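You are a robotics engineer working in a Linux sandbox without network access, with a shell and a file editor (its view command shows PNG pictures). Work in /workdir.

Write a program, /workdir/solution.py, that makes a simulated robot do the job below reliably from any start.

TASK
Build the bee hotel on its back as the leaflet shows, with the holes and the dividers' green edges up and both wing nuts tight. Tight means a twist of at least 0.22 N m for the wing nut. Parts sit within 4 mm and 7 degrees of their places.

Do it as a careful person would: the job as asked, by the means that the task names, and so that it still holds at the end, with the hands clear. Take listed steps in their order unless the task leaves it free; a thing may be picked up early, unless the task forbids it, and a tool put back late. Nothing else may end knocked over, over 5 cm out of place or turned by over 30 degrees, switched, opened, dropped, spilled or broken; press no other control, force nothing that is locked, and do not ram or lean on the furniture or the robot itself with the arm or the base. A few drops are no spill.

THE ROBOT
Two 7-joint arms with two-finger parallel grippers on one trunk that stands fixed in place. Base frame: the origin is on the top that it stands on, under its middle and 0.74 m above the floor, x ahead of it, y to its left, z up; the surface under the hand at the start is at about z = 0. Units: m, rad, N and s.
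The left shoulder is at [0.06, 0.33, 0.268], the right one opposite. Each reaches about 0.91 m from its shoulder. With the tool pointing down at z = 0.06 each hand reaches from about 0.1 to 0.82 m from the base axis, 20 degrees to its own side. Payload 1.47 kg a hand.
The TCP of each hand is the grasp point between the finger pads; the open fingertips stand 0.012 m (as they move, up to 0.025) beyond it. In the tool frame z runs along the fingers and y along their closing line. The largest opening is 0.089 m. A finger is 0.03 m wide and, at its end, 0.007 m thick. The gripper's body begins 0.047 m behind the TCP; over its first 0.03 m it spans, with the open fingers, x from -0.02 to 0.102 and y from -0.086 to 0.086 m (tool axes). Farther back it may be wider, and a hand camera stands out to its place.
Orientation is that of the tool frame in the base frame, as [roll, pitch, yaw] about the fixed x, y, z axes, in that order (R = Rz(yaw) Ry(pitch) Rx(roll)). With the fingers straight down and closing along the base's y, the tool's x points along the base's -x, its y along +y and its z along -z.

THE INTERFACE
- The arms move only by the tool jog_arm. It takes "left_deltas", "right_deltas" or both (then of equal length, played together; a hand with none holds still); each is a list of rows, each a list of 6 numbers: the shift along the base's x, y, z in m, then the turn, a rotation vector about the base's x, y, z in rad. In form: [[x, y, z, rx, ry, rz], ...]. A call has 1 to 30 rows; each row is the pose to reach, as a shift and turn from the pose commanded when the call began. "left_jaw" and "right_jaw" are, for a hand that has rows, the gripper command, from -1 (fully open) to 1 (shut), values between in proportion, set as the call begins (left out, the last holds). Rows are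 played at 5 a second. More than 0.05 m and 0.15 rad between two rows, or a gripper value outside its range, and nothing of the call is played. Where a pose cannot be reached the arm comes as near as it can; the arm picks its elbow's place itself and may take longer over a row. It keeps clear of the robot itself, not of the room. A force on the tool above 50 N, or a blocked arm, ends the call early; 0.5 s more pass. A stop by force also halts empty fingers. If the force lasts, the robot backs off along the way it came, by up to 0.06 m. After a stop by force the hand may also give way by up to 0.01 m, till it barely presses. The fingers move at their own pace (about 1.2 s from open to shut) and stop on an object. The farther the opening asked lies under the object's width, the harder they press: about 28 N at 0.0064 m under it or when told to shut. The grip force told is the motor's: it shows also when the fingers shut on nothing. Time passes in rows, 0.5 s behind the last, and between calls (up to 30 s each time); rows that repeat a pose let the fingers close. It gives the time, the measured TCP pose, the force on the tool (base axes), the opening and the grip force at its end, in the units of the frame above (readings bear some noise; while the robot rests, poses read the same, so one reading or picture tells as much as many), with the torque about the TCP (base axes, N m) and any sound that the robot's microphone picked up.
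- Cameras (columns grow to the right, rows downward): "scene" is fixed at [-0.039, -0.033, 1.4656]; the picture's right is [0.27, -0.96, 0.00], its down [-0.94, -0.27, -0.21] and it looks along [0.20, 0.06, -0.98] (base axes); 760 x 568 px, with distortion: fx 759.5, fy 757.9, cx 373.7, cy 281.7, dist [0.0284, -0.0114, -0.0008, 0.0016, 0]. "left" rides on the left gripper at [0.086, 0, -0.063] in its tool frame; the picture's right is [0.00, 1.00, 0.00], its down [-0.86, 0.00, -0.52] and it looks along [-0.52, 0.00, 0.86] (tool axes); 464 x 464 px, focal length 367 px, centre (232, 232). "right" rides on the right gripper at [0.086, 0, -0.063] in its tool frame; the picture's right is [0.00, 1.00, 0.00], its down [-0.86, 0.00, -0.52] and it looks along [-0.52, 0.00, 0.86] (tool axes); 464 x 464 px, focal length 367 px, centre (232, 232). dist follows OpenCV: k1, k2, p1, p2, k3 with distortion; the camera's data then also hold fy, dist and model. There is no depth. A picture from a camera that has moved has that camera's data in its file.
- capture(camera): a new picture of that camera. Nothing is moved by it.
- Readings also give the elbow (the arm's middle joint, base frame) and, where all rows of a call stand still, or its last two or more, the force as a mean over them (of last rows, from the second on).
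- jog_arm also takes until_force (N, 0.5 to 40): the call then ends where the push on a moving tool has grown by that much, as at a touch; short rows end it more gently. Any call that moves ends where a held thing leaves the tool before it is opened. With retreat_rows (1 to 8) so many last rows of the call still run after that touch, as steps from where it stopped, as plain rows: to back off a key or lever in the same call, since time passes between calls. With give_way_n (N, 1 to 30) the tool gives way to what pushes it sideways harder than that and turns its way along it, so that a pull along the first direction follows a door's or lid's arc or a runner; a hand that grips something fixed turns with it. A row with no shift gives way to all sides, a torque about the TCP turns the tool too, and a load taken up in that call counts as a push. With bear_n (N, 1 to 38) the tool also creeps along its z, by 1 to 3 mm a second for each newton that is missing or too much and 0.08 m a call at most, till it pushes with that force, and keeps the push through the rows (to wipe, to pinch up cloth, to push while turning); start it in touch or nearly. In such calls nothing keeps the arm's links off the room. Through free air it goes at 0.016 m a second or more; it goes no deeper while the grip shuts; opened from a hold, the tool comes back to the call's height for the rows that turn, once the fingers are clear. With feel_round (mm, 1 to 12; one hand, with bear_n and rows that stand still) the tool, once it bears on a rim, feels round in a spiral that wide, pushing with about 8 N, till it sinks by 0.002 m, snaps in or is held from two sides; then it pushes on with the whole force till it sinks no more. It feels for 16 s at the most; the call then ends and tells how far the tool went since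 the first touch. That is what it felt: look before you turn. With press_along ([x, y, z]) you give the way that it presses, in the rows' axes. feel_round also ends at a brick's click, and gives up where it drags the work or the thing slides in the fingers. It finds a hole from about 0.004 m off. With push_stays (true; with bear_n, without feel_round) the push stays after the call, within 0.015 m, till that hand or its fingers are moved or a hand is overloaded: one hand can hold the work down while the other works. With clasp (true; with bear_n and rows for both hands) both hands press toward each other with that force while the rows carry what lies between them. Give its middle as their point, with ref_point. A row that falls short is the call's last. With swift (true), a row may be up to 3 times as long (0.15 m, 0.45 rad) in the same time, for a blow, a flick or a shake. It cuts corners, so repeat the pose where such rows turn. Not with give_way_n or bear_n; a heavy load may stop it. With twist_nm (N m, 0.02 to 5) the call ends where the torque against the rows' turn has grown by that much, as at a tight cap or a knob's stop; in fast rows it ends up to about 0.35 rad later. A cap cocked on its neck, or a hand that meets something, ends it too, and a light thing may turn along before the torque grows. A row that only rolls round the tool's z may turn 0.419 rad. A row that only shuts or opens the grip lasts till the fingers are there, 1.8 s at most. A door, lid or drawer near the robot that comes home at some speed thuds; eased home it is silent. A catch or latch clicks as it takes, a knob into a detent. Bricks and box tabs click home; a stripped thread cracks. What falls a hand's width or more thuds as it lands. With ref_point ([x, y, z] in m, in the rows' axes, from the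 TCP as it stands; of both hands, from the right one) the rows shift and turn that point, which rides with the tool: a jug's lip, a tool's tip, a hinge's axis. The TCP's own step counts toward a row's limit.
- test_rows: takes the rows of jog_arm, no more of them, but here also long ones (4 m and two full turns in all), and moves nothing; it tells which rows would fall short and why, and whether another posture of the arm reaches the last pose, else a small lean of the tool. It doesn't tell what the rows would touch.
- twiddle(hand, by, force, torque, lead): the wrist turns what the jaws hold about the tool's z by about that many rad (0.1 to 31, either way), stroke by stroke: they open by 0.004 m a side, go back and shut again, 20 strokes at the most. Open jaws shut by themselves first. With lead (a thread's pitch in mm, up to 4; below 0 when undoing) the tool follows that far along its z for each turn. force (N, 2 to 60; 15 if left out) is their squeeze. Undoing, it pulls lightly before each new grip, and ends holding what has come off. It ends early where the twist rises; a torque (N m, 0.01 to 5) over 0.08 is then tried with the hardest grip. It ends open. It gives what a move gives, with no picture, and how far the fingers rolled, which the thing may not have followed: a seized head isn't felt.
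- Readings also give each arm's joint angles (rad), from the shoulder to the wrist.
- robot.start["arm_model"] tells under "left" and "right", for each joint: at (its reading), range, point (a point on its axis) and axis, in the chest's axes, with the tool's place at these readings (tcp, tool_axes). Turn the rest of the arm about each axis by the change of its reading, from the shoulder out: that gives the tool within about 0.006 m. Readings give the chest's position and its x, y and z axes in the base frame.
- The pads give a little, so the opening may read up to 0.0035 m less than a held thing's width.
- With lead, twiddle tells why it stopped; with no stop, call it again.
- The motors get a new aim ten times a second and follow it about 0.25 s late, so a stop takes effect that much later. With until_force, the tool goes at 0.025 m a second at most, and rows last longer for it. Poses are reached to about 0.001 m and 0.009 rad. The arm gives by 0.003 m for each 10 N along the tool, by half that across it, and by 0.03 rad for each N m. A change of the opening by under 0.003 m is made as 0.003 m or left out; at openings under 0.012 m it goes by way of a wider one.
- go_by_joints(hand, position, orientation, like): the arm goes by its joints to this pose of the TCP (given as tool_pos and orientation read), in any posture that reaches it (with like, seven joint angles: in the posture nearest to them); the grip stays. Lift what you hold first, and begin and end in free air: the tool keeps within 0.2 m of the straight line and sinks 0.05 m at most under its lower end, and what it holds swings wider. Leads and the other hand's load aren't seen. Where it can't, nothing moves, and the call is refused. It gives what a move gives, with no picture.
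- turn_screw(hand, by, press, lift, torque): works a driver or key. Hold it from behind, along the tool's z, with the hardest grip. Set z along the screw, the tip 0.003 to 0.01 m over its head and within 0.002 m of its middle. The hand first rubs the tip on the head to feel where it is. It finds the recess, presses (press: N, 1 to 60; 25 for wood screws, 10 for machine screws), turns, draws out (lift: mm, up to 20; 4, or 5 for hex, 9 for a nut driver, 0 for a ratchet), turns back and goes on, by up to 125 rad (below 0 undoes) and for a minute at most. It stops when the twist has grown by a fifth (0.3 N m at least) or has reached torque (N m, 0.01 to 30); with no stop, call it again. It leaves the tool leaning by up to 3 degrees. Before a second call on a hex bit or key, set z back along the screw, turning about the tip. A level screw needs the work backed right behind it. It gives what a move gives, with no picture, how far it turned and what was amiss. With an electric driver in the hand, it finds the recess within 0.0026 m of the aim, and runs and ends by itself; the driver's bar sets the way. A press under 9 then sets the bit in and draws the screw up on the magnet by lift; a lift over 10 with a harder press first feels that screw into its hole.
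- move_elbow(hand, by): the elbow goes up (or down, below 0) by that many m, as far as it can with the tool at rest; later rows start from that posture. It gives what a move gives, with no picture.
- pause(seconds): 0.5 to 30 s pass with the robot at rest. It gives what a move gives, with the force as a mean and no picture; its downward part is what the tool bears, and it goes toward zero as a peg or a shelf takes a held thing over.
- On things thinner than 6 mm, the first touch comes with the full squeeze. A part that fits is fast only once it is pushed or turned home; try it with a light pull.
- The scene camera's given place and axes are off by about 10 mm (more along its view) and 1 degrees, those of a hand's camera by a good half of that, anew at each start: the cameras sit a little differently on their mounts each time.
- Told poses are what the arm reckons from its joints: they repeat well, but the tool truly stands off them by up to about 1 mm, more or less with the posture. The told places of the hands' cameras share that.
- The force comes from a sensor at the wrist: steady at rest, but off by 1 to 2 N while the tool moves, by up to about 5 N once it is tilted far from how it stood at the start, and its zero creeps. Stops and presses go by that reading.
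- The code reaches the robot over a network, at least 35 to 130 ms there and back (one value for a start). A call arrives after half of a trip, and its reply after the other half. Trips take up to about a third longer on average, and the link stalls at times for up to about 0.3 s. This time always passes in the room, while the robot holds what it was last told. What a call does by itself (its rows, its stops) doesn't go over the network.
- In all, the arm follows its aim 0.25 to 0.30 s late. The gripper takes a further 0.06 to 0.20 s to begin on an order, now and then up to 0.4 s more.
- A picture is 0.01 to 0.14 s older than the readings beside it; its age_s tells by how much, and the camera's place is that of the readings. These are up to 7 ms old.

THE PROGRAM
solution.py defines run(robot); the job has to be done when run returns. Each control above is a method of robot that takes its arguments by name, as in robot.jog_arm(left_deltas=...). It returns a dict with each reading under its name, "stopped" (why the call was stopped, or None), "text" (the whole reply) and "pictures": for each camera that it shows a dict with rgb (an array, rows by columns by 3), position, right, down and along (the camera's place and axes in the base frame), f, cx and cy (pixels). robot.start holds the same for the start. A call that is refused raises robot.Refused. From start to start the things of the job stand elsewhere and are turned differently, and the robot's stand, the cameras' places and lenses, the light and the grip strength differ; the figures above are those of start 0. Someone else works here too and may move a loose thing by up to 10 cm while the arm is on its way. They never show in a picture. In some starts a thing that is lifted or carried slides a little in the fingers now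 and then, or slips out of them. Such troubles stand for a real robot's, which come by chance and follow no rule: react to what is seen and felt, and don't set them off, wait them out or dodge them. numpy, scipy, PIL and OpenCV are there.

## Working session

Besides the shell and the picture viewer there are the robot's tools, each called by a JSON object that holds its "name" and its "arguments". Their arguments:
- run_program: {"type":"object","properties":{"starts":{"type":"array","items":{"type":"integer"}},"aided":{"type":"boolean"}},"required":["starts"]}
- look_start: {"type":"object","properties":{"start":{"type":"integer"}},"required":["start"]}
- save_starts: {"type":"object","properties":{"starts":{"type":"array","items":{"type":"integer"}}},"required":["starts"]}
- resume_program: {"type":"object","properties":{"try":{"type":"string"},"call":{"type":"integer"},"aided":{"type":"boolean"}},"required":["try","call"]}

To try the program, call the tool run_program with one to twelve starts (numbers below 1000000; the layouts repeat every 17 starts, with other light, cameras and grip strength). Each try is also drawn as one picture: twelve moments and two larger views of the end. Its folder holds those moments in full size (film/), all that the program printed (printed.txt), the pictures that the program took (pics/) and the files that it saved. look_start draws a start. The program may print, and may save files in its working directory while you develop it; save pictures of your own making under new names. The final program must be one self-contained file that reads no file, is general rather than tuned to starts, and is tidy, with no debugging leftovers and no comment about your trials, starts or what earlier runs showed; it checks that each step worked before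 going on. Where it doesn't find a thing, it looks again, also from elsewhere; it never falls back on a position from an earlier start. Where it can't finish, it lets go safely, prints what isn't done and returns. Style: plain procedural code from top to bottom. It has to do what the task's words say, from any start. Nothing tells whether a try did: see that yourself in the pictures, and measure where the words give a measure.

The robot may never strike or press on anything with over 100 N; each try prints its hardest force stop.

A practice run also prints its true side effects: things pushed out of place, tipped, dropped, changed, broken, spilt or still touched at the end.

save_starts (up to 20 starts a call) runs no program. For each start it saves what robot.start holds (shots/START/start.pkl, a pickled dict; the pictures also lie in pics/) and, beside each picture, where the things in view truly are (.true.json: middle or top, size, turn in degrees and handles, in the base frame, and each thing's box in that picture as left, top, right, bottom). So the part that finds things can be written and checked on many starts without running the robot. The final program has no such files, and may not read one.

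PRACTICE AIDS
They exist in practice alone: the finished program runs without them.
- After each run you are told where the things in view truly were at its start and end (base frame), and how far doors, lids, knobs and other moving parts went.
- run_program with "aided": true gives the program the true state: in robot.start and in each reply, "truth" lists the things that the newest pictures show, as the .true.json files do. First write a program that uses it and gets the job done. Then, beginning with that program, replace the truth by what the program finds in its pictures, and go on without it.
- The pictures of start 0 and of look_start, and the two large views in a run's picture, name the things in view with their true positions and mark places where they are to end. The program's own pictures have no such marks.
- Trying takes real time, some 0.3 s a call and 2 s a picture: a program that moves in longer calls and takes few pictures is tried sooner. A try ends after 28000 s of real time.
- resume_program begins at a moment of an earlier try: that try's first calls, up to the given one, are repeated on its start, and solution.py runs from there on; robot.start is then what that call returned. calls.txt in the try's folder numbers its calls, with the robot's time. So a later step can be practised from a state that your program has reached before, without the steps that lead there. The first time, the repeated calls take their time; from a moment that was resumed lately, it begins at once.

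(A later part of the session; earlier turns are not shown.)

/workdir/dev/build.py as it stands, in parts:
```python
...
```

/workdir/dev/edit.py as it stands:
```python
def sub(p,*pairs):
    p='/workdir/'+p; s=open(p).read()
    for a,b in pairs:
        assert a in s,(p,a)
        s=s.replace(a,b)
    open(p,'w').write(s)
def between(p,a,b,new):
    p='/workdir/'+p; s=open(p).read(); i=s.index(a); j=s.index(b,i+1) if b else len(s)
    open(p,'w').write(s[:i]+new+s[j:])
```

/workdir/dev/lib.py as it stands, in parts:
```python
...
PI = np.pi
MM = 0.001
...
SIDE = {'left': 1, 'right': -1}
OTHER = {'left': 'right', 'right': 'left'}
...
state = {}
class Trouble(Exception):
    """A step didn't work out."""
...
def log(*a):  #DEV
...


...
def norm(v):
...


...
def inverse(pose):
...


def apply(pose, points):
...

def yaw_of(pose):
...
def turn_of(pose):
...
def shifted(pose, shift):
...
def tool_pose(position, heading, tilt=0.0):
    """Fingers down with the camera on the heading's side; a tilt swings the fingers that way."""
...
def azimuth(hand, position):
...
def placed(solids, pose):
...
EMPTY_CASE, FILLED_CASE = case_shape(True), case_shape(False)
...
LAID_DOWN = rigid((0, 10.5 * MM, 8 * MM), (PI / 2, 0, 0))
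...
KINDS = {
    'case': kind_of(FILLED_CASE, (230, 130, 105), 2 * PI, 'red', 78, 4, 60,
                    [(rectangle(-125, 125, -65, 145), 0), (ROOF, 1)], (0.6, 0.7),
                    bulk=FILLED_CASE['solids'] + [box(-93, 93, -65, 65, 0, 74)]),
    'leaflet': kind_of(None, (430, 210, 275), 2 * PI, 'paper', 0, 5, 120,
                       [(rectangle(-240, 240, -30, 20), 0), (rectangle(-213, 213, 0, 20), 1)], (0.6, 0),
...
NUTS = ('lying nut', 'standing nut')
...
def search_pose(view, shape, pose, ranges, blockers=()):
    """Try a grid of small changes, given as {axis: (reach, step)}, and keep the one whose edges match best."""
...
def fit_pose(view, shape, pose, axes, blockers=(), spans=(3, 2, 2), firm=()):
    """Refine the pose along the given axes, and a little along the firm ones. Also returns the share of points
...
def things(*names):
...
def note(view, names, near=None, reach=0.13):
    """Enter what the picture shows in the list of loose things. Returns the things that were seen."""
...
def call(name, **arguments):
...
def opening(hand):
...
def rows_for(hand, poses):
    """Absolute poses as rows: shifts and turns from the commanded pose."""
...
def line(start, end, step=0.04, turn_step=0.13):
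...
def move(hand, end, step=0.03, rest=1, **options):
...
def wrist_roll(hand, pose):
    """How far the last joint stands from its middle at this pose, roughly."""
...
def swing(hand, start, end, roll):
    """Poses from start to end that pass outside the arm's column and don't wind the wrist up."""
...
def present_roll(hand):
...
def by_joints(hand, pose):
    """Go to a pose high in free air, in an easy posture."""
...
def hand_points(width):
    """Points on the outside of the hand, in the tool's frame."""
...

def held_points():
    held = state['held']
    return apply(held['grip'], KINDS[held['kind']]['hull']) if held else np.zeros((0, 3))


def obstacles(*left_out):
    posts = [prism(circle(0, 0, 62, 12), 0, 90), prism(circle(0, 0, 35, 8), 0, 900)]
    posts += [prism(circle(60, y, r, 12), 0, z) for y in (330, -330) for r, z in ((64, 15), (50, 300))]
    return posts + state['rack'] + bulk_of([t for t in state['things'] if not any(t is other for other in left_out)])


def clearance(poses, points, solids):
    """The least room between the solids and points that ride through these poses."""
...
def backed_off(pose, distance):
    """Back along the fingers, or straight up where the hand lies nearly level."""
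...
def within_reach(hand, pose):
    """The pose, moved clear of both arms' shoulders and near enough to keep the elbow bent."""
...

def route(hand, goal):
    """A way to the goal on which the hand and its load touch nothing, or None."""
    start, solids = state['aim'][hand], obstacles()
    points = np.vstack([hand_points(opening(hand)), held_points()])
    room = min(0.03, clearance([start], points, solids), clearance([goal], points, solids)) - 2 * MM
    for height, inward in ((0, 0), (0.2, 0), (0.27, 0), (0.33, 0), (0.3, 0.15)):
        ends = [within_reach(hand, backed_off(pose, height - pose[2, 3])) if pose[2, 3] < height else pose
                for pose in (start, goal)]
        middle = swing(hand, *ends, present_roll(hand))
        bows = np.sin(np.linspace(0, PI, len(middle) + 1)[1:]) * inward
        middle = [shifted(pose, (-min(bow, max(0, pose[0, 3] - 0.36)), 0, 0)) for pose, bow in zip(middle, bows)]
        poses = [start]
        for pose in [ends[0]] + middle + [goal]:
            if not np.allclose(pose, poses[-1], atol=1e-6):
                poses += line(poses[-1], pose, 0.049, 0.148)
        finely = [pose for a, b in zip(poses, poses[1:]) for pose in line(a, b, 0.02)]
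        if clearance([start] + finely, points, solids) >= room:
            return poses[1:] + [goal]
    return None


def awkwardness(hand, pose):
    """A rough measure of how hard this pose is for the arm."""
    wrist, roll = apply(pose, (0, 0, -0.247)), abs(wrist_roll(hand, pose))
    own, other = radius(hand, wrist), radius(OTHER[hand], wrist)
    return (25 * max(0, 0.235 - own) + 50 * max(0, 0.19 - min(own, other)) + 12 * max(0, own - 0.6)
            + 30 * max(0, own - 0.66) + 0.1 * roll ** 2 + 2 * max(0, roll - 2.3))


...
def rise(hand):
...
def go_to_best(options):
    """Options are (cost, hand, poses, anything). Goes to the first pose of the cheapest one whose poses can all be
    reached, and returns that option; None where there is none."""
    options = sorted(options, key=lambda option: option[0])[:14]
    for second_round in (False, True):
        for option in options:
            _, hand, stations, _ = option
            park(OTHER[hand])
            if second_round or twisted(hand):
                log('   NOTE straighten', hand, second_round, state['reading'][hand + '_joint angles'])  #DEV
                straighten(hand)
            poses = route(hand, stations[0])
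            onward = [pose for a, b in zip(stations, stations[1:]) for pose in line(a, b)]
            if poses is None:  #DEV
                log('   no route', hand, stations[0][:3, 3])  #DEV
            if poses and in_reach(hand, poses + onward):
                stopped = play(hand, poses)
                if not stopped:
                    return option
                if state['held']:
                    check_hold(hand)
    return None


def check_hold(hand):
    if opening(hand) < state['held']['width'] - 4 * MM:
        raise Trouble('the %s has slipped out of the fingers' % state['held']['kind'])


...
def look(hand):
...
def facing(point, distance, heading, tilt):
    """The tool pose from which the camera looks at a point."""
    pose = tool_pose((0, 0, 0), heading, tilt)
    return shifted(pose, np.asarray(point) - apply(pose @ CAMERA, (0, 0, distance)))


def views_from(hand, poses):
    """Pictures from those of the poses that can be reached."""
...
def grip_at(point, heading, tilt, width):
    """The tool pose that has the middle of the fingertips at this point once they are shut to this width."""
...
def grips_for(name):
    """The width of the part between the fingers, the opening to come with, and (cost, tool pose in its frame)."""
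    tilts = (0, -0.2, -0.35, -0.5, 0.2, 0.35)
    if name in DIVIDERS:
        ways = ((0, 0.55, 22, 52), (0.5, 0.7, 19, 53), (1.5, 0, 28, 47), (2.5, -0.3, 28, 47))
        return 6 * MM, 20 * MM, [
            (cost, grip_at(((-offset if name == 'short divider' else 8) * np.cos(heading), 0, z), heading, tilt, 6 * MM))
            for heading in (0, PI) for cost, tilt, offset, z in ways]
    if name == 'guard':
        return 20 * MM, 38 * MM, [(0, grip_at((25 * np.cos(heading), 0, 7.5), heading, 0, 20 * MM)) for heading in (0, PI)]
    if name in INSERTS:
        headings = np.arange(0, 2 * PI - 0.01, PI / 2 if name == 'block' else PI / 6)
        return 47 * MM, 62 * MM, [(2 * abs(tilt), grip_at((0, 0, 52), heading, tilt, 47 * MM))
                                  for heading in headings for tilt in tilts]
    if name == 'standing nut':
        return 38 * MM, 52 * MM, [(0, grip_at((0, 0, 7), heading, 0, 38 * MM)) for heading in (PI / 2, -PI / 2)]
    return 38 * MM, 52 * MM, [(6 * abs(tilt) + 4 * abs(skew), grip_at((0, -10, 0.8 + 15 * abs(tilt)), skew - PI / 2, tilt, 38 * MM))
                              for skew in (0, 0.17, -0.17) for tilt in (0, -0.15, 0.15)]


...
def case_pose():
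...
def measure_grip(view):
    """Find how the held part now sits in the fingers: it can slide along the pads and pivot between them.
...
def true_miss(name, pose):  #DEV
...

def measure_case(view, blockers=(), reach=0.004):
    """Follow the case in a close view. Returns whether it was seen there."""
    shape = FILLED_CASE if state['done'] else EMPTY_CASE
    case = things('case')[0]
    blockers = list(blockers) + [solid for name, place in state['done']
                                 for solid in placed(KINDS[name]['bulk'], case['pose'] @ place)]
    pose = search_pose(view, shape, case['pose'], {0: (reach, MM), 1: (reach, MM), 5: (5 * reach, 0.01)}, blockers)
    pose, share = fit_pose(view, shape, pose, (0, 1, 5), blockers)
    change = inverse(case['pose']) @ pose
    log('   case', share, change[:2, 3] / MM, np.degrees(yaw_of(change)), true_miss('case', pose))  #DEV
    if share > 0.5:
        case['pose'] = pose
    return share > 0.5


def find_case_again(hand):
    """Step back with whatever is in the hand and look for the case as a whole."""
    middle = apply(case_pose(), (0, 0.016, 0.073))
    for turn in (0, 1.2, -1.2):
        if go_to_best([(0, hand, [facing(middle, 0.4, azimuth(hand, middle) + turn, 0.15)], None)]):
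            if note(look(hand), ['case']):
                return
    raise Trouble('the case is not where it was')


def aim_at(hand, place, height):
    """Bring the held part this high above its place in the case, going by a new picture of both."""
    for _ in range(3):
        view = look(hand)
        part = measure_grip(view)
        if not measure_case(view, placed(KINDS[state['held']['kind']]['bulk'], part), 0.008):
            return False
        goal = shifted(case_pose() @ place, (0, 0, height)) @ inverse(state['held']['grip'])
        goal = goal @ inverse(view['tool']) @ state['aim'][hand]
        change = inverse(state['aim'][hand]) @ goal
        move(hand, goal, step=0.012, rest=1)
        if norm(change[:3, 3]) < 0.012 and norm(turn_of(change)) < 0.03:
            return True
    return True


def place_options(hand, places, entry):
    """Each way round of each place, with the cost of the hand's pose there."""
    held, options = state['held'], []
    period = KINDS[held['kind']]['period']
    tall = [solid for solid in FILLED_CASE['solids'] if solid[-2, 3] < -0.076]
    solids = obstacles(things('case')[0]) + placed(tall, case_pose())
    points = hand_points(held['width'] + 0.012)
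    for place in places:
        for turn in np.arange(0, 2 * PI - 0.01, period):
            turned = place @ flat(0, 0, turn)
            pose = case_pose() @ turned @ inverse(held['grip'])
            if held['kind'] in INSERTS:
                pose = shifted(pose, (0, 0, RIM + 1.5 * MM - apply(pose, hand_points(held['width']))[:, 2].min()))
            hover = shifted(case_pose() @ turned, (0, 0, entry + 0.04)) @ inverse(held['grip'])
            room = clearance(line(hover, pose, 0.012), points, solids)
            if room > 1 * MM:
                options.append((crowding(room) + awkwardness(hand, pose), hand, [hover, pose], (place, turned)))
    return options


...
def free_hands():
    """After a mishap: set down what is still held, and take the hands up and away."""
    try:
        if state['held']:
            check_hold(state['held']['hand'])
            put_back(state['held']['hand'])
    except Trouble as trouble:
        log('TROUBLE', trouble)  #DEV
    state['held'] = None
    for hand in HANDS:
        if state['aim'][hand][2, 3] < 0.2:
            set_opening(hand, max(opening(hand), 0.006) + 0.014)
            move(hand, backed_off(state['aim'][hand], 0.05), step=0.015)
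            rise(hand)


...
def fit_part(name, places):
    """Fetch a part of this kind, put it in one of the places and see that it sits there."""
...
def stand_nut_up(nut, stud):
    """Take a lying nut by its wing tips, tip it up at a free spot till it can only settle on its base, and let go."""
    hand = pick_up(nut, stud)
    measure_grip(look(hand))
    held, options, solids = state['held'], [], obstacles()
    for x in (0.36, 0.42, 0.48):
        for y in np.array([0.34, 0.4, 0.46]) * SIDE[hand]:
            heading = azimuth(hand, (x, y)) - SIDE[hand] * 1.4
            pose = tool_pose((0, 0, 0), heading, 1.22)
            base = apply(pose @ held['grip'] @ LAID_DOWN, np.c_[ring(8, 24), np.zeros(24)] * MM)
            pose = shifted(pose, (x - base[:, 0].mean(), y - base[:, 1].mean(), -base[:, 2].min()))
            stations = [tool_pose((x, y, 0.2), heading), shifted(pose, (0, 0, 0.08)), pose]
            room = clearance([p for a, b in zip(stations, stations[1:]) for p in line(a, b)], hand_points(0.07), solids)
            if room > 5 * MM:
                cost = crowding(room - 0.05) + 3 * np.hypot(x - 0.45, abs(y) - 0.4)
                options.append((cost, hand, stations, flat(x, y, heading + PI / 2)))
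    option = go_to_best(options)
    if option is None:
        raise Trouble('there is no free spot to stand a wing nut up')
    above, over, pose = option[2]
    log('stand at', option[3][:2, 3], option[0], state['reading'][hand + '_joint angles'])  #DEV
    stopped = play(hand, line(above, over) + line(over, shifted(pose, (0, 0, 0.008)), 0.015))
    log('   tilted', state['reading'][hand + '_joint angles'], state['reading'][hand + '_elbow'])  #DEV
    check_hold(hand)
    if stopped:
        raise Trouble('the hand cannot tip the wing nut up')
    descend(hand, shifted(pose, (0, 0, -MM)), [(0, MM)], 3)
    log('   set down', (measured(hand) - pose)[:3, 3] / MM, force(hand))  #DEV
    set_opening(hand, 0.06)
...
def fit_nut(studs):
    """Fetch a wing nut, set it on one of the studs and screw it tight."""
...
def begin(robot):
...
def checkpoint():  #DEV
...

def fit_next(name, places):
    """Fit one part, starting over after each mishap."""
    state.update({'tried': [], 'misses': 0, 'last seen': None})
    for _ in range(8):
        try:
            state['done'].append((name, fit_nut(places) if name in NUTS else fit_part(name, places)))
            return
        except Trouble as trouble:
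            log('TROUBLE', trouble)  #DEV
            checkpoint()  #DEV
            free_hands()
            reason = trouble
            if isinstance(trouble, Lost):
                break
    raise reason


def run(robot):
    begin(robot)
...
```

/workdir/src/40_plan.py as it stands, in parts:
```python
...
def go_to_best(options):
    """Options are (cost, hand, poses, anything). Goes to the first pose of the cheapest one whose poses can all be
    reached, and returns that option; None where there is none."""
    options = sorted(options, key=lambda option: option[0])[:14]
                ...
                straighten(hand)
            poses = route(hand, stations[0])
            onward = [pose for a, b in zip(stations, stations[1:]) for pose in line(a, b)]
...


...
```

View /workdir/tmp/a.png

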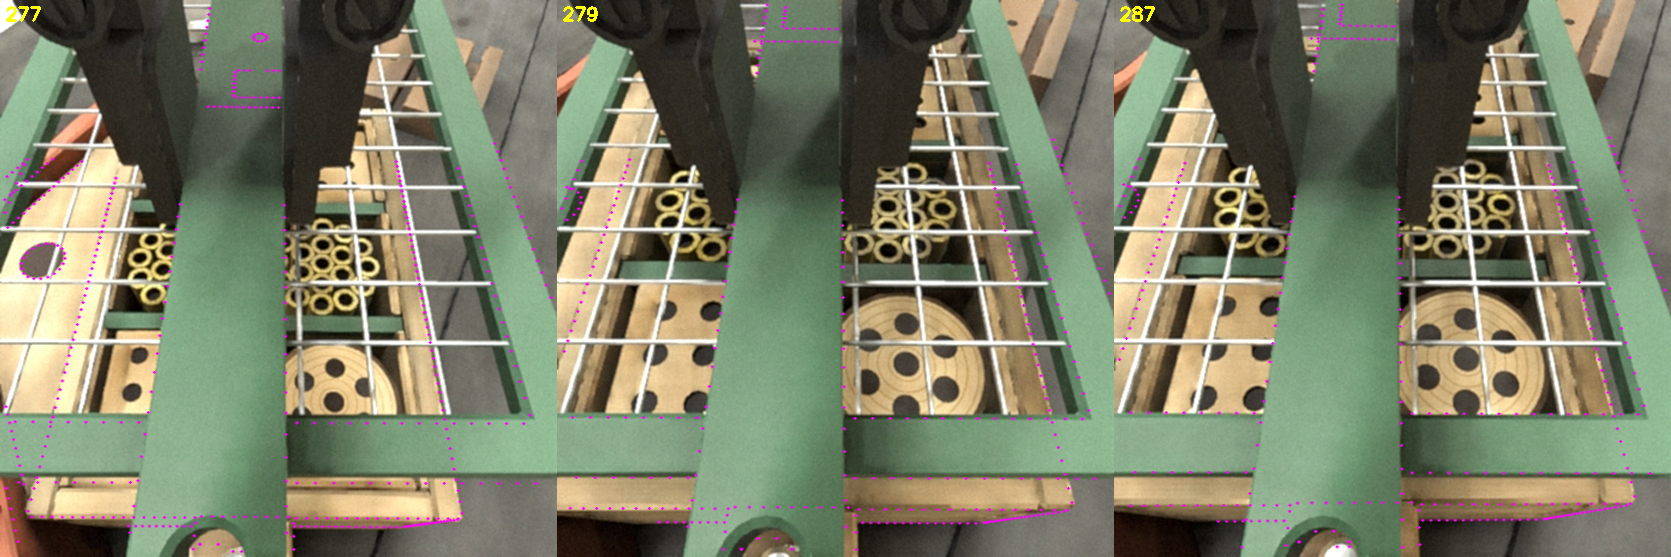

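View /workdir/runs/020_start1/film.png

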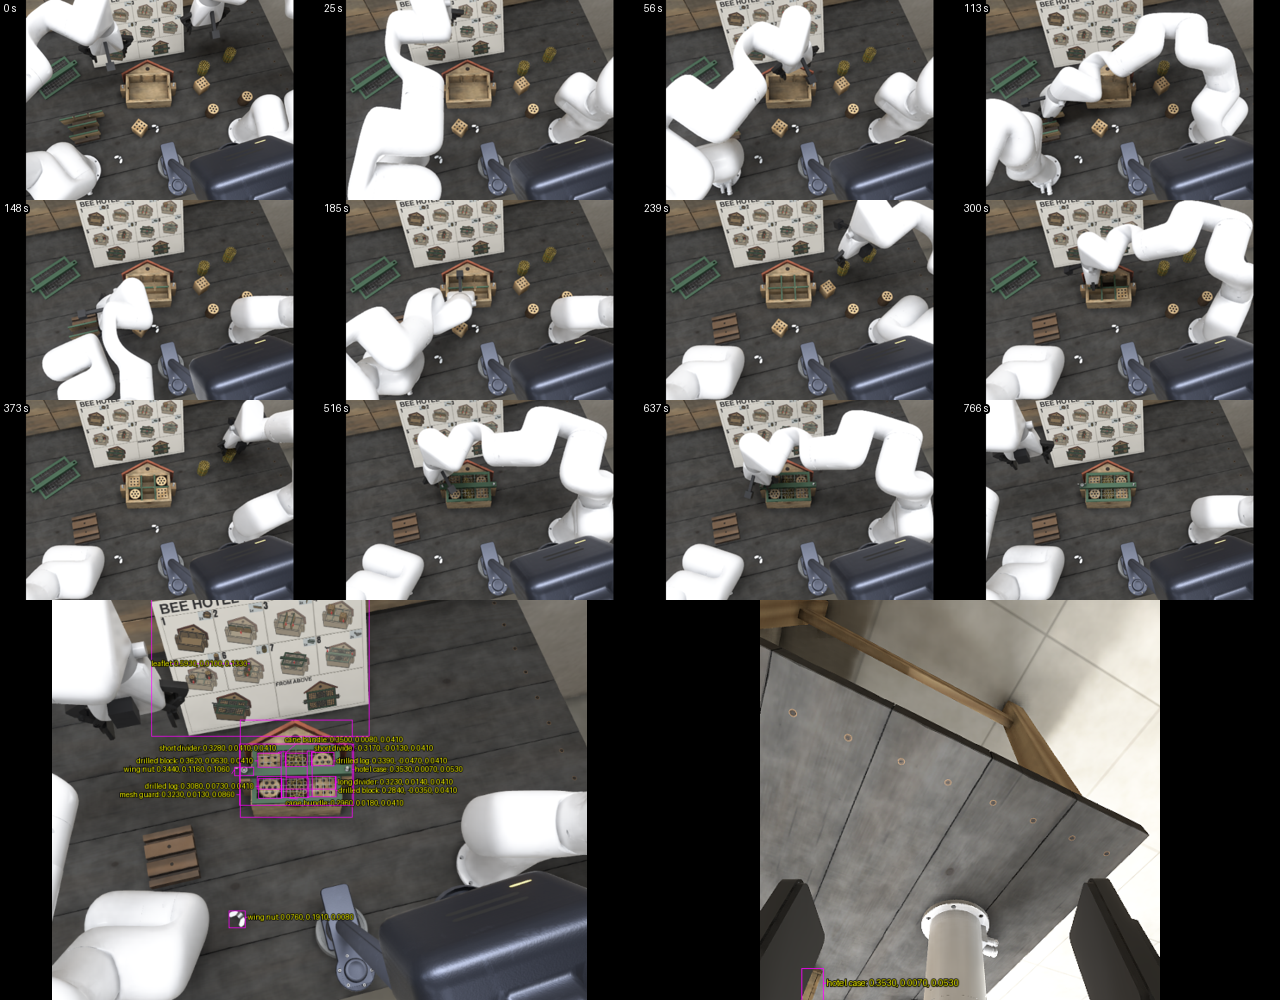

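```bash
cd /workdir; cat > dev/x.py <<'EOF'
def run(robot):
    begin(robot); state.update(RESUME); state['tried']=[]
    nut=things('lying nut')[0]
    for hand in ('right','left'):
      o=OTHER[hand]
      for pk in ((0.25,0.70,0.33,1.1,0),(0.3,0.8,0.3,1.1,0),(0.08,0.85,0.3,1.55,0))[:3 if hand=='right' else 1]:
        rise(hand); rise(o)
        by_joints(o,tool_pose((pk[0],pk[1]*SIDE[o],pk[2]),pk[3]*SIDE[o],pk[4]))
        print('park',o,pk,state['reading'][o+'_joint angles'])
        for hd in (-PI/2,PI/2):
          for tilt in (0,0.15,0.3,0.45,0.6,0.8):
            t=tilt if hd<0 else -tilt
            pose=nut['pose']@grip_at((0,-10,0.8+15*abs(t)),hd,t,38*MM)
            hover=backed_off(pose,0.085)
            if tilt==0: by_joints(hand,tool_pose((0.3,0.1*SIDE[hand],0.3),yaw_of(pose)))
            way=route(hand,hover); r='route'
            if way is None:
                r='NOROUTE'; up=within_reach(hand,backed_off(hover,0.15)); way=swing(hand,state['aim'][hand],up,present_roll(hand))+line(up,hover)
            poses=way+line(hover,pose)
            picked = sorted(set(np.linspace(0, len(poses) - 1, min(len(poses), 28)).round().astype(int)))
            rows = rows_for(hand, poses)
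            tx=call('test_rows', **{hand + '_deltas': [rows[i] for i in picked]})['text']
            print(hand,round(hd,1),t,r,'room %.0f'%(clearance(line(hover,pose,0.012),hand_points(0.052),obstacles(nut))/MM),'awk %.1f'%awkwardness(hand,pose),len(picked),tx[tx.find('('):][:75] if 'fall short' in tx else 'OK')
EOF
python3 dev/build.py runs/020_start1/state448.pk dev/x.py
```

```text
(no output)
```

{"name": "resume_program", "arguments": {"try": "020_start1", "call": 448}}

```text
start 1: the program ran to its end; ended at 709 s after 61 calls; force stops 0; side effects: none; picture: runs/022_start1/film.png
truly, at the start (base frame, m): hotel case middle [0.353, 0.007, 0.053], turned -101.0 degrees; long divider middle [0.268, 0.3, 0.039], turned -90.0 degrees; short divider middle [0.192, 0.3, 0.039], turned -90.0 degrees; short divider middle [0.23, 0.3, 0.039], turned -90.0 degrees; drilled block middle [0.294, -0.214, 0.033], turned 20.0 degrees; drilled block middle [0.171, 0.084, 0.033], turned 130.0 degrees; drilled log middle [0.173, -0.223, 0.033], turned 126.0 degrees; drilled log middle [0.193, -0.377, 0.033], turned -101.0 degrees; cane bundle middle [0.412, -0.383, 0.033], turned 145.0 degrees; cane bundle middle [0.374, -0.248, 0.033], turned -110.0 degrees; mesh guard middle [0.497, 0.399, 0.01], turned -63.0 degrees; wing nut middle [0.076, 0.191, 0.008], turned -145.0 degrees; wing nut middle [0.164, 0.018, 0.008], turned -158.0 degrees; leaflet middle [0.593, 0.01, 0.133], turned -92.0 degrees
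truly, at the end (base frame, m): hotel case middle [0.353, 0.007, 0.053], turned -102.0 degrees; long divider middle [0.323, 0.014, 0.041], turned -102.0 degrees; short divider middle [0.328, 0.041, 0.041], turned 168.0 degrees; short divider middle [0.317, -0.013, 0.041], turned -12.0 degrees; drilled block middle [0.362, 0.063, 0.041], turned -12.0 degrees; drilled block middle [0.284, -0.035, 0.041], turned 169.0 degrees; drilled log middle [0.339, -0.047, 0.041], turned 138.0 degrees; drilled log middle [0.308, 0.073, 0.041], turned -42.0 degrees; cane bundle middle [0.35, 0.008, 0.041], turned -165.0 degrees; cane bundle middle [0.296, 0.018, 0.041], turned -45.0 degrees; mesh guard middle [0.323, 0.013, 0.086], turned -102.0 degrees; wing nut middle [0.076, 0.191, 0.008], turned -145.0 degrees; wing nut middle [0.344, 0.116, 0.106], turned -100.0 degrees; leaflet middle [0.593, 0.01, 0.133], turned -92.0 degrees
 1.6 -0.45 route room 38 awk 0.6 14 OK
right 1.6 -0.6 route room 38 awk 0.5 14 OK
right 1.6 -0.8 route room 37 awk 0.5 15 OK
park left (0.3, 0.8, 0.3, 1.1, 0) [-1.107, 0.173, 0.009, 1.625, -0.002, 1.349, 0.0]
right -1.6 0 route room -7 awk 2.9 15 (row 11: the arm would meet the other arm; short by 0.037 m and 0.0 rad; no
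right -1.6 0.15 route room -3 awk 1.1 15 (row 13: the arm would meet the other arm; short by 0.029 m and 0.0 rad; no
right -1.6 0.3 route room 6 awk 0.1 14 OK
right -1.6 0.45 route room 16 awk 0.1 14 OK
right -1.6 0.6 route room 31 awk 0.1 14 OK
right -1.6 0.8 route room 37 awk 0.1 15 OK
right 1.6 0 route room 14 awk 3.9 15 OK
right 1.6 -0.15 route room 37 awk 2.0 15 OK
right 1.6 -0.3 route room 39 awk 0.8 14 OK
right 1.6 -0.45 route room 38 awk 0.6 14 OK
right 1.6 -0.6 route room 38 awk 0.5 14 OK
right 1.6 -0.8 route room 37 awk 0.5 15 OK
park left (0.08, 0.85, 0.3, 1.55, 0) [-1.475, 0.141, -0.063, 1.663, 0.012, 1.34, 0.01]
right -1.6 0 route room -7 awk 2.9 15 (row 11: the arm would meet the other arm; short by 0.036 m and 0.0 rad; no
right -1.6 0.15 route room -3 awk 1.1 15 (row 13: the arm would meet the other arm; short by 0.028 m and 0.0 rad; no
right -1.6 0.3 route room 6 awk 0.1 14 OK
right -1.6 0.45 route room 16 awk 0.1 14 OK
right -1.6 0.6 route room 31 awk 0.1 14 OK
right -1.6 0.8 route room 37 awk 0.1 15 OK
right 1.6 0 route room 14 awk 3.9 15 OK
right 1.6 -0.15 route room 37 awk 2.0 15 OK
right 1.6 -0.3 route room 39 awk 0.8 14 OK
right 1.6 -0.45 route room 38 awk 0.6 14 OK
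right 1.6 -0.6 route room 38 awk 0.5 14 OK
right 1.6 -0.8 route room 37 awk 0.5 15 OK
park right (0.25, 0.7, 0.33, 1.1, 0) [-1.115, -0.213, 0.019, 1.976, 0.003, 1.382, -0.002]
left -1.6 0 route room -7 awk 6.7 28 (row 26: the arm would meet the robot's body; short by 0.012 m and 5.637 ra
left -1.6 0.15 route room -3 awk 4.4 28 (row 27: joint 4, 7 at its end (1 is at the shoulder); short by 0.009 m and
left -1.6 0.3 route room 6 awk 2.5 28 OK
left -1.6 0.45 route room 16 awk 1.9 28 OK
left -1.6 0.6 route room 31 awk 2.0 28 OK
left -1.6 0.8 route room 37 awk 2.1 28 OK
left 1.6 0 route room 14 awk 5.5 12 (row 10: joint 2, 4 at its end (1 is at the shoulder); short by 0.027 m and
left 1.6 -0.15 route room 37 awk 2.8 12 (row 12: the arm would meet the robot's body; short by 0.018 m and 0.0 rad;
left 1.6 -0.3 route room 39 awk 0.8 12 OK
left 1.6 -0.45 route room 38 awk 0.0 12 OK
left 1.6 -0.6 route room 38 awk 0.0 12 OK
left 1.6 -0.8 route room 37 awk 0.0 12 OK
```

```bash
cd /workdir; for r in 020_start8 020_start7 020_start6 019_start5; do echo == $r; grep -n "no route\|test:\|pick \|put \|nut on\|straighten" runs/$r/log.txt | sed 's/  */ /g' | cut -d: -f2- | cut -c1-135 | awk '$1<400' | awk '{k=$3 $4 $5; if(k!=p) print; p=k}' | grep -B1 -A1 "no route\|test:" | grep -v '^--' | head -32; done
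```

```text
== 020_start8
77 129s put long divider cost 0.1004 [0. 0.] 0 0
87 142s test: [0.2309 0.3642 0.0792] (row 6: the arm would meet the other arm; short by 0.014 m and 0.017 rad; another posture of the a
88 142s test: [0.2309 0.3641 0.078 ] (row 7: the arm would meet the other arm; short by 0.013 m and 0.017 rad; another posture of the a
93 155s pick short divider left cost 2.7837 at [0.2309 0.3992] lean 0.55
102 165s no route left [0.2769 0.1056 0.1872]
104 169s put short divider cost 0.9555 [0.028 0. ] 0 0
115 186s pick short divider left cost 1.3476 at [0.1924 0.4003] lean 0.55
124 196s no route left [0.2602 0.1587 0.1872]
126 200s put short divider cost 1.2236 [-0.028 0. ] 0 0
149 233s no route left [0.1927 0.4344 0.1241]
149 233s NOTE straighten left True [1.456, -0.866, -0.311, 2.929, -0.853, 1.21, 1.932]
155 245s NOTE put back [-0.198 0.4058 1.5884]
164 258s test: [0.1921 0.365 0.078 ] (row 24: the arm would meet the other arm; short by 0.056 m and 0.14 rad; no clear posture reaches
167 263s pick short divider left cost 1.8464 at [0.1921 0.4 ] lean 0.55
176 273s no route left [0.2606 0.1588 0.1872]
178 278s put short divider cost 1.2389 [-0.028 0. ] -1.3 0
347 511s put guard cost 0.0314 [0. 0.] 0 0
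359 529s no route right [0.0973 0.1106 0.1101]
361 534s pick lying nut left cost 0.7947 at [0.0903 0.1035] lean 0.0
371 545s no route left [0.48 0.4 0.2 ]
371 545s NOTE straighten left True [1.274, -0.77, 0.161, 3.04, 0.143, 0.869, 2.086]
== 020_start7
86 148s pick short divider right cost 1.1091 at [0.2425 0.2992] lean 0.55
95 160s no route right [0.2492 0.0173 0.1872]
97 165s put short divider cost 1.3689 [0.028 0. ] 0 0
108 185s pick short divider right cost 0.0194 at [0.2797 0.3005] lean 0.55
117 196s no route right [0.2487 0.017 0.1872]
119 202s put short divider cost 1.5889 [-0.028 0. ] 0 0
== 020_start6
== 019_start5
110 184s NOTE straighten right False [-2.627, 0.843, 2.07, 1.918, -0.723, 1.679, 0.634]
112 188s test: [0.243 0.316 0.0798] (row 15: the arm would meet the other arm; short by 0.039 m and 0.105 rad; another posture of the a
116 197s pick short divider left cost 1.5372 at [0.2429 0.3494] lean 0.0
176 272s pick block left cost 0.0524 at [ 0.1228 -0.099 ] lean 0.0
186 283s test: [0.2135 0.175 0.0987] (row 1: the arm would meet the other arm; short by 0.033 m and 0.0 rad; another posture of the arm
187 283s NOTE straighten left True [0.935, -0.028, 0.49, 2.292, 0.021, 0.876, -0.735]
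```

```bash
cd /workdir/dev; cp -r ../src ../tmp/src_020; cat > /tmp/e.py <<'EOF'
from edit import *
between('src/40_plan.py','def held_points','def obstacles','''def held_points(hand):
    held = state['held']
    return apply(held['grip'], KINDS[held['kind']]['hull']) if held and held['hand'] == hand else np.zeros((0, 3))


''')
between('src/40_plan.py','def route(','def awkwardness','''def ways_to(hand, goal):
    """Poses that lead to the goal: straight, then higher and higher, then with the hand turning at a free spot."""
    start, roll = state['aim'][hand], present_roll(hand)
    for height in (0, 0.2, 0.27, 0.33):
        first, last = [within_reach(hand, backed_off(pose, height - pose[2, 3])) if pose[2, 3] < height else pose
                       for pose in (start, goal)]
        yield [first] + swing(hand, first, last, roll) + [goal]
    rolls = np.clip([roll, wrist_roll(hand, last)], -2.8, 2.8)
    for x, y in ((0.36, 0.1), (0.4, 0.3), (0.34, -0.1)):
        spot = (x, y * SIDE[hand], 0.33)
        before, after = [tool_pose(spot, azimuth(hand, spot) + turn) for turn in rolls]
        yield ([first] + swing(hand, first, before, roll) + swing(hand, before, after, rolls[0])
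               + swing(hand, after, last, rolls[1]) + [goal])


def route(hand, goal):
    """A way to the goal on which the hand and its load touch nothing, or None."""
    start, solids = state['aim'][hand], obstacles()
    points = np.vstack([hand_points(opening(hand)), held_points(hand)])
    at_ends = min(clearance([start], points, solids), clearance([goal], points, solids))
    best, best_room = None, min(0.012, at_ends) - 2 * MM
    for way in ways_to(hand, goal):
        poses = [start]
        for pose in way:
            if not np.allclose(pose, poses[-1], atol=1e-6):
                poses += line(poses[-1], pose, 0.049, 0.148)
        room = clearance([start] + [pose for a, b in zip(poses, poses[1:]) for pose in line(a, b, 0.02)], points, solids)
        if room > best_room:
            best, best_room = poses[1:] + [goal], room + 2 * MM
        if room >= min(0.03, at_ends) - 2 * MM:
            break
    return best


''')
sub('src/40_plan.py',('''                if state['held']:
                    check_hold(hand)
    return None''','''                check_hold()
    return None'''),
('''def check_hold(hand):
    if opening(hand) < state['held']['width'] - 4 * MM:
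        raise Trouble('the %s has slipped out of the fingers' % state['held']['kind'])''',
'''def check_hold():
    held = state['held']
    if held and opening(held['hand']) < held['width'] - 4 * MM:
        raise Trouble('the %s has slipped out of the fingers' % held['kind'])'''))
sub('src/50_parts.py',("check_hold(hand)","check_hold()"),("check_hold(state['held']['hand'])","check_hold()"),
('''    return 38 * MM, 52 * MM, [(6 * abs(tilt) + 4 * abs(skew), grip_at((0, -10, 0.8 + 15 * abs(tilt)), skew - PI / 2, tilt, 38 * MM))
                              for skew in (0, 0.17, -0.17) for tilt in (0, -0.15, 0.15)]''',
'''    return 38 * MM, 52 * MM, [
        (cost + 4 * abs(skew), grip_at((0, -10 - 24 * min(tilt, 0), 0.8 + 15 * abs(np.sin(tilt))), skew - PI / 2, tilt, 38 * MM))
        for skew in (0, 0.17, -0.17) for cost, tilt in ((0, 0), (0.4, -0.15), (0.8, -0.3), (1.5, -0.45), (0.6, 0.15), (1.5, 0.3), (4, 0.5))]'''))
sub('src/60_nuts.py',("check_hold(hand)","check_hold()"),
('''    held, options, solids = state['held'], [], obstacles()
''','''    held, options, solids = state['held'], [], obstacles()
    axis = (held['grip'] @ LAID_DOWN)[:3, 2]
    tilt = min(1.3, np.arctan2(axis[0], -axis[2]) - 0.37)
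'''),("pose = tool_pose((0, 0, 0), heading, 1.22)","pose = tool_pose((0, 0, 0), heading, tilt)"),
("log('stand at', option[3][:2, 3],","log('stand at', tilt, option[3][:2, 3],"))
between('src/50_parts.py','def measure_case','def place_options','''def measure_case(view, blockers=(), reach=0.004):
    """Follow the case in a close view. Returns whether it was seen there."""
    shape = FILLED_CASE if state['done'] else EMPTY_CASE
    case = things('case')[0]
    blockers = list(blockers) + [solid for name, place in state['done']
                                 for solid in placed(KINDS[name]['bulk'], case['pose'] @ place)]
    pose, share = fit_pose(view, shape, case['pose'], (0, 1, 5), blockers)
    guess = search_pose(view, shape, case['pose'], {0: (reach, MM), 1: (reach, MM), 5: (5 * reach, 0.01)}, blockers)
    other, other_share = fit_pose(view, shape, guess, (0, 1, 5), blockers)
    if other_share > share + 0.05:
        pose, share = other, other_share
    change = inverse(case['pose']) @ pose
    log('   case', share, change[:2, 3] / MM, np.degrees(yaw_of(change)), true_miss('case', pose))  #DEV
    if share > 0.5:
        case['pose'] = pose
    return share > 0.5


def find_case_again(hand):
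    """Look for the case as a whole with this hand, which is empty."""
    middle = apply(case_pose(), (0, 0.016, 0.073))
    poses = [facing(middle, 0.38, azimuth(hand, middle) + turn, tilt) for turn, tilt in ((0, 0.3), (1.2, 0.1), (-1.2, 0.1))]
    for view in views_from(hand, poses):
        if note(view, ['case']):
            return
    raise Trouble('the case is not where it was')


def aim_at(hand, place, height):
    """Bring the held part this high above its place in the case, going by new pictures of both.
    Close above the case the guard hides it, so there the first picture has to do."""
    name = state['held']['kind']
    for attempt in range(3):
        check_hold()
        view = look(hand)
        part = measure_grip(view)
        if not (attempt and name == 'guard' or measure_case(view, placed(KINDS[name]['bulk'], part), 0.008)):
            return False
        goal = shifted(case_pose() @ place, (0, 0, height)) @ inverse(state['held']['grip'])
        goal = goal @ inverse(view['tool']) @ state['aim'][hand]
        change = inverse(state['aim'][hand]) @ goal
        move(hand, goal, step=0.012, rest=1)
        if norm(change[:3, 3]) < 0.012 and norm(turn_of(change)) < 0.03:
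            break
    return True


''')
sub('src/50_parts.py',("            find_case_again(hand)\n","            find_case_again(OTHER[hand])\n"))
sub('src/60_nuts.py',("            find_case_again(hand)\n","            find_case_again(OTHER[hand])\n"))
between('src/90_run.py','def fit_next','def run','''def fit_next(name, places):
    """Fit one part, starting over after each mishap."""
    state.update({'tried': [], 'misses': 0, 'last seen': None})
    mishaps = []
    while True:
        try:
            state['done'].append((name, fit_nut(places) if name in NUTS else fit_part(name, places)))
            return
        except Trouble as trouble:
            log('TROUBLE', trouble)  #DEV
            checkpoint()  #DEV
            free_hands()
            mishaps.append(str(trouble))
            if isinstance(trouble, Lost) or mishaps.count(mishaps[-1]) > 3 or len(mishaps) > 9:
                raise


''')
EOF
PYTHONPATH=. python3 /tmp/e.py && cd .. && python3 dev/build.py --lib && cd dev && python3 -c "
from lib import *
for c,g in grips_for('lying nut')[2][:7]:
    a=(inverse(g)@LAID_DOWN)[:3,2]; print(c,np.arctan2(a[0],-a[2])-0.37)
" && cd .. && python3 dev/build.py runs/020_start1/state448.pk
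```

```text
0 1.2007963267948965
0.4 1.0507963267948965
0.8 0.9007963267948963
1.5 0.7507963267948964
0.6 1.3507963267948964
1.5 1.5007963267948963
4 1.7007963267948965
```

{"name": "resume_program", "arguments": {"try": "020_start1", "call": 448, "aided": true}}

```text
start 1: the program ran to its end; ended at 854 s after 126 calls; force stops 0; side effects: none; picture: runs/023_start1/film.png
truly, at the start (base frame, m): hotel case middle [0.353, 0.007, 0.053], turned -101.0 degrees; long divider middle [0.268, 0.3, 0.039], turned -90.0 degrees; short divider middle [0.192, 0.3, 0.039], turned -90.0 degrees; short divider middle [0.23, 0.3, 0.039], turned -90.0 degrees; drilled block middle [0.294, -0.214, 0.033], turned 20.0 degrees; drilled block middle [0.171, 0.084, 0.033], turned 130.0 degrees; drilled log middle [0.173, -0.223, 0.033], turned 126.0 degrees; drilled log middle [0.193, -0.377, 0.033], turned -101.0 degrees; cane bundle middle [0.412, -0.383, 0.033], turned 145.0 degrees; cane bundle middle [0.374, -0.248, 0.033], turned -110.0 degrees; mesh guard middle [0.497, 0.399, 0.01], turned -63.0 degrees; wing nut middle [0.076, 0.191, 0.008], turned -145.0 degrees; wing nut middle [0.164, 0.018, 0.008], turned -158.0 degrees; leaflet middle [0.593, 0.01, 0.133], turned -92.0 degrees
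truly, at the end (base frame, m): hotel case middle [0.353, 0.006, 0.053], turned -102.0 degrees; long divider middle [0.323, 0.012, 0.041], turned -102.0 degrees; short divider middle [0.328, 0.039, 0.041], turned 168.0 degrees; short divider middle [0.317, -0.015, 0.041], turned -12.0 degrees; drilled block middle [0.362, 0.062, 0.041], turned -12.0 degrees; drilled block middle [0.285, -0.037, 0.041], turned 169.0 degrees; drilled log middle [0.339, -0.048, 0.041], turned 138.0 degrees; drilled log middle [0.308, 0.072, 0.041], turned -42.0 degrees; cane bundle middle [0.35, 0.006, 0.041], turned -165.0 degrees; cane bundle middle [0.296, 0.017, 0.041], turned -45.0 degrees; mesh guard middle [0.323, 0.011, 0.086], turned -102.0 degrees; wing nut middle [0.302, -0.09, 0.106], turned 141.0 degrees; wing nut middle [0.344, 0.114, 0.106], turned -100.0 degrees
```

```bash
cd /workdir; grep -v "seen\|stop:" runs/023_start1/log.txt | sed 's/  */ /g' | cut -c1-150 | grep -v stroke | head -40; tail -4 runs/023_start1/log.txt | cut -c1-150
```

```text
448 666s checkpoint 11
449 666s test: [0.0751 0.1932 0.0284] (row 8: the arm would meet the other arm; short by 0.004 m and 0.017 rad; another posture of the arm reaches the
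450 666s test: [0.0741 0.1924 0.0284] (row 7: the arm would meet the other arm; short by 0.007 m and 0.017 rad; another posture of the arm reaches the
451 666s test: [0.0726 0.1957 0.0271] (row 11: the arm would meet the other arm; short by 0.034 m and 0.0 rad; another posture of the arm reaches the 
452 666s test: [0.0731 0.1918 0.0284] (row 7: the arm would meet the other arm; short by 0.006 m and 0.017 rad; no clear posture reaches the last pose
452 666s no route right [0.07 0.1983 0.1101]
454 668s pick lying nut right cost 4.0661 at [0.0758 0.1901] lean 0.5
458 671s near 0.032 1.0 [ 0.1886 -0.3126] 0.0015 TRUE [ 0.5 -0.4 0. ] yaw -0.0 tilt 90
460 674s near 0 0.9143 [-0.0685 0.4389] 0.0031 TRUE [ 0.2 -0.1 0. ] yaw -0.2 tilt 90
462 676s width 0.0377 force [ 1.1 -1. 1.2]
464 678s in hand 0.8909 [-1. 0. 0.6] [0. 2.9 0.5] width 0.0377 TRUE [ 0.1 -0.2 1.2] yaw -0.0 tilt 90
466 683s stand at 1.3 [ 0.48 -0.4 ] 0.09 [0.639, -0.161, -0.777, 2.248, -0.129, 1.011, -1.306]
467 687s tilted [-0.047, 0.883, -0.738, 2.054, 1.445, 1.897, -2.909] [0.3091, -0.377, 0.4238]
468 688s set down [0.2635 0.7841 3.2298] [1.4 0.8 2.1]
472 694s pick standing nut right cost 0.196 at [ 0.48 -0.4 ] lean 0.0
476 698s near 0.032 0.962 [-0.4238 -0.136 ] 0.0014 TRUE [-0.7 0.3 -0.5] yaw -0.1 tilt 0
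478 701s near 0 0.9062 [ 0.1493 -0.2772] 0.0034 TRUE [-0.7 -0. -0.5] yaw -0.2 tilt 0
480 703s width 0.0377 force [ 0.3 -0.3 0.6]
483 708s nut on 0.104 cost -1.3677
484 708s in hand 0.7527 [1.2 0. 0. ] [-0. 0. -0.2] width 0.0377 TRUE [-0.7 -0.6 -1. ] yaw -0.1 tilt 0
484 708s case 0.9355 [0.3919 0.0051] 0.0435 TRUE [-0.1 -0.3 0.5] yaw -0.1 tilt 0
486 709s in hand 0.766 [ 0.1 -0. 0. ] [ 0. -0. 0.4] width 0.0377 TRUE [-0.9 -1. -0.8] yaw 0.4 tilt 0
486 709s case 0.8887 [0.0958 0.0435] -0.0226 TRUE [-0.2 -0.2 0.5] yaw -0.0 tilt 0
488 710s in hand 0.821 [-0. -0. 0.] [ 0. -0. -0.] width 0.0377 TRUE [-0. -1. -0.4] yaw 0.9 tilt 1
488 710s case 0.8449 [-0.0518 0.1561] -0.0557 TRUE [-0.3 -0.2 0.5] yaw 0.0 tilt 0
490 711s in hand 0.6986 [-0. 0.1 -0. ] [-0. -0. -0.3] width 0.0377 TRUE [-0.7 -0.4 -0.5] yaw 0.6 tilt 0
490 711s case 0.8445 [0.0294 0.152 ] 0.0232 TRUE [-0.5 -0.2 0.5] yaw -0.0 tilt 0
492 716s touch [-0.3519 -0.3174 -7.3168] [-0.8 -0.5 0.7]
494 720s first turn [-0.0519 0.0826 -7.6168] [-0.5 0.5 0.1] -0.02 0.0377
495 722s pull [-0.1519 0.0826 -7.6168] [ 0.6 1.3 -6. ] 0.0377
567 845s proof [0.14, 0.22, 0.23, 0.26, 0.19, 0.24, 0.36, 0.25, 0.29, 0.47]
569 846s tight at 96.3196 TRUE [-0.6 -0.7 -0.8] yaw 0.6 tilt 0
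571 848s case 0.7332 [0.5842 0.7195] 0.1613 TRUE [-1.1 -0.5 0.5] yaw -0.2 tilt 0
571 848s checkpoint 12
567 845s       proof [0.14, 0.22, 0.23, 0.26, 0.19, 0.24, 0.36, 0.25, 0.29, 0.47]
569 846s tight at 96.3196 TRUE [-0.6 -0.7 -0.8] yaw 0.6 tilt 0
571 848s    case 0.7332 [0.5842 0.7195] 0.1613 TRUE [-1.1 -0.5  0.5] yaw -0.2 tilt 0
571 848s checkpoint 12
```

```bash
cd /workdir/dev; cat > /tmp/e.py <<'EOF'
from edit import *
sub('src/40_plan.py',('''def ways_to(hand, goal):''','''def ways_to(hand, goal, lowest):'''),
("    for height in (0, 0.2, 0.27, 0.33):\n        first, last","    for height in [z for z in (0, 0.2, 0.27, 0.33) if z >= lowest]:\n        first, last"),
("def route(hand, goal):","def route(hand, goal, lowest=0):"),("in ways_to(hand, goal):","in ways_to(hand, goal, lowest):"),
("poses = route(hand, stations[0])","poses = route(hand, stations[0], 0.27 if second_round else 0)"))
EOF
PYTHONPATH=. python3 /tmp/e.py && cd .. && python3 dev/build.py
```

```text
(no output)
```

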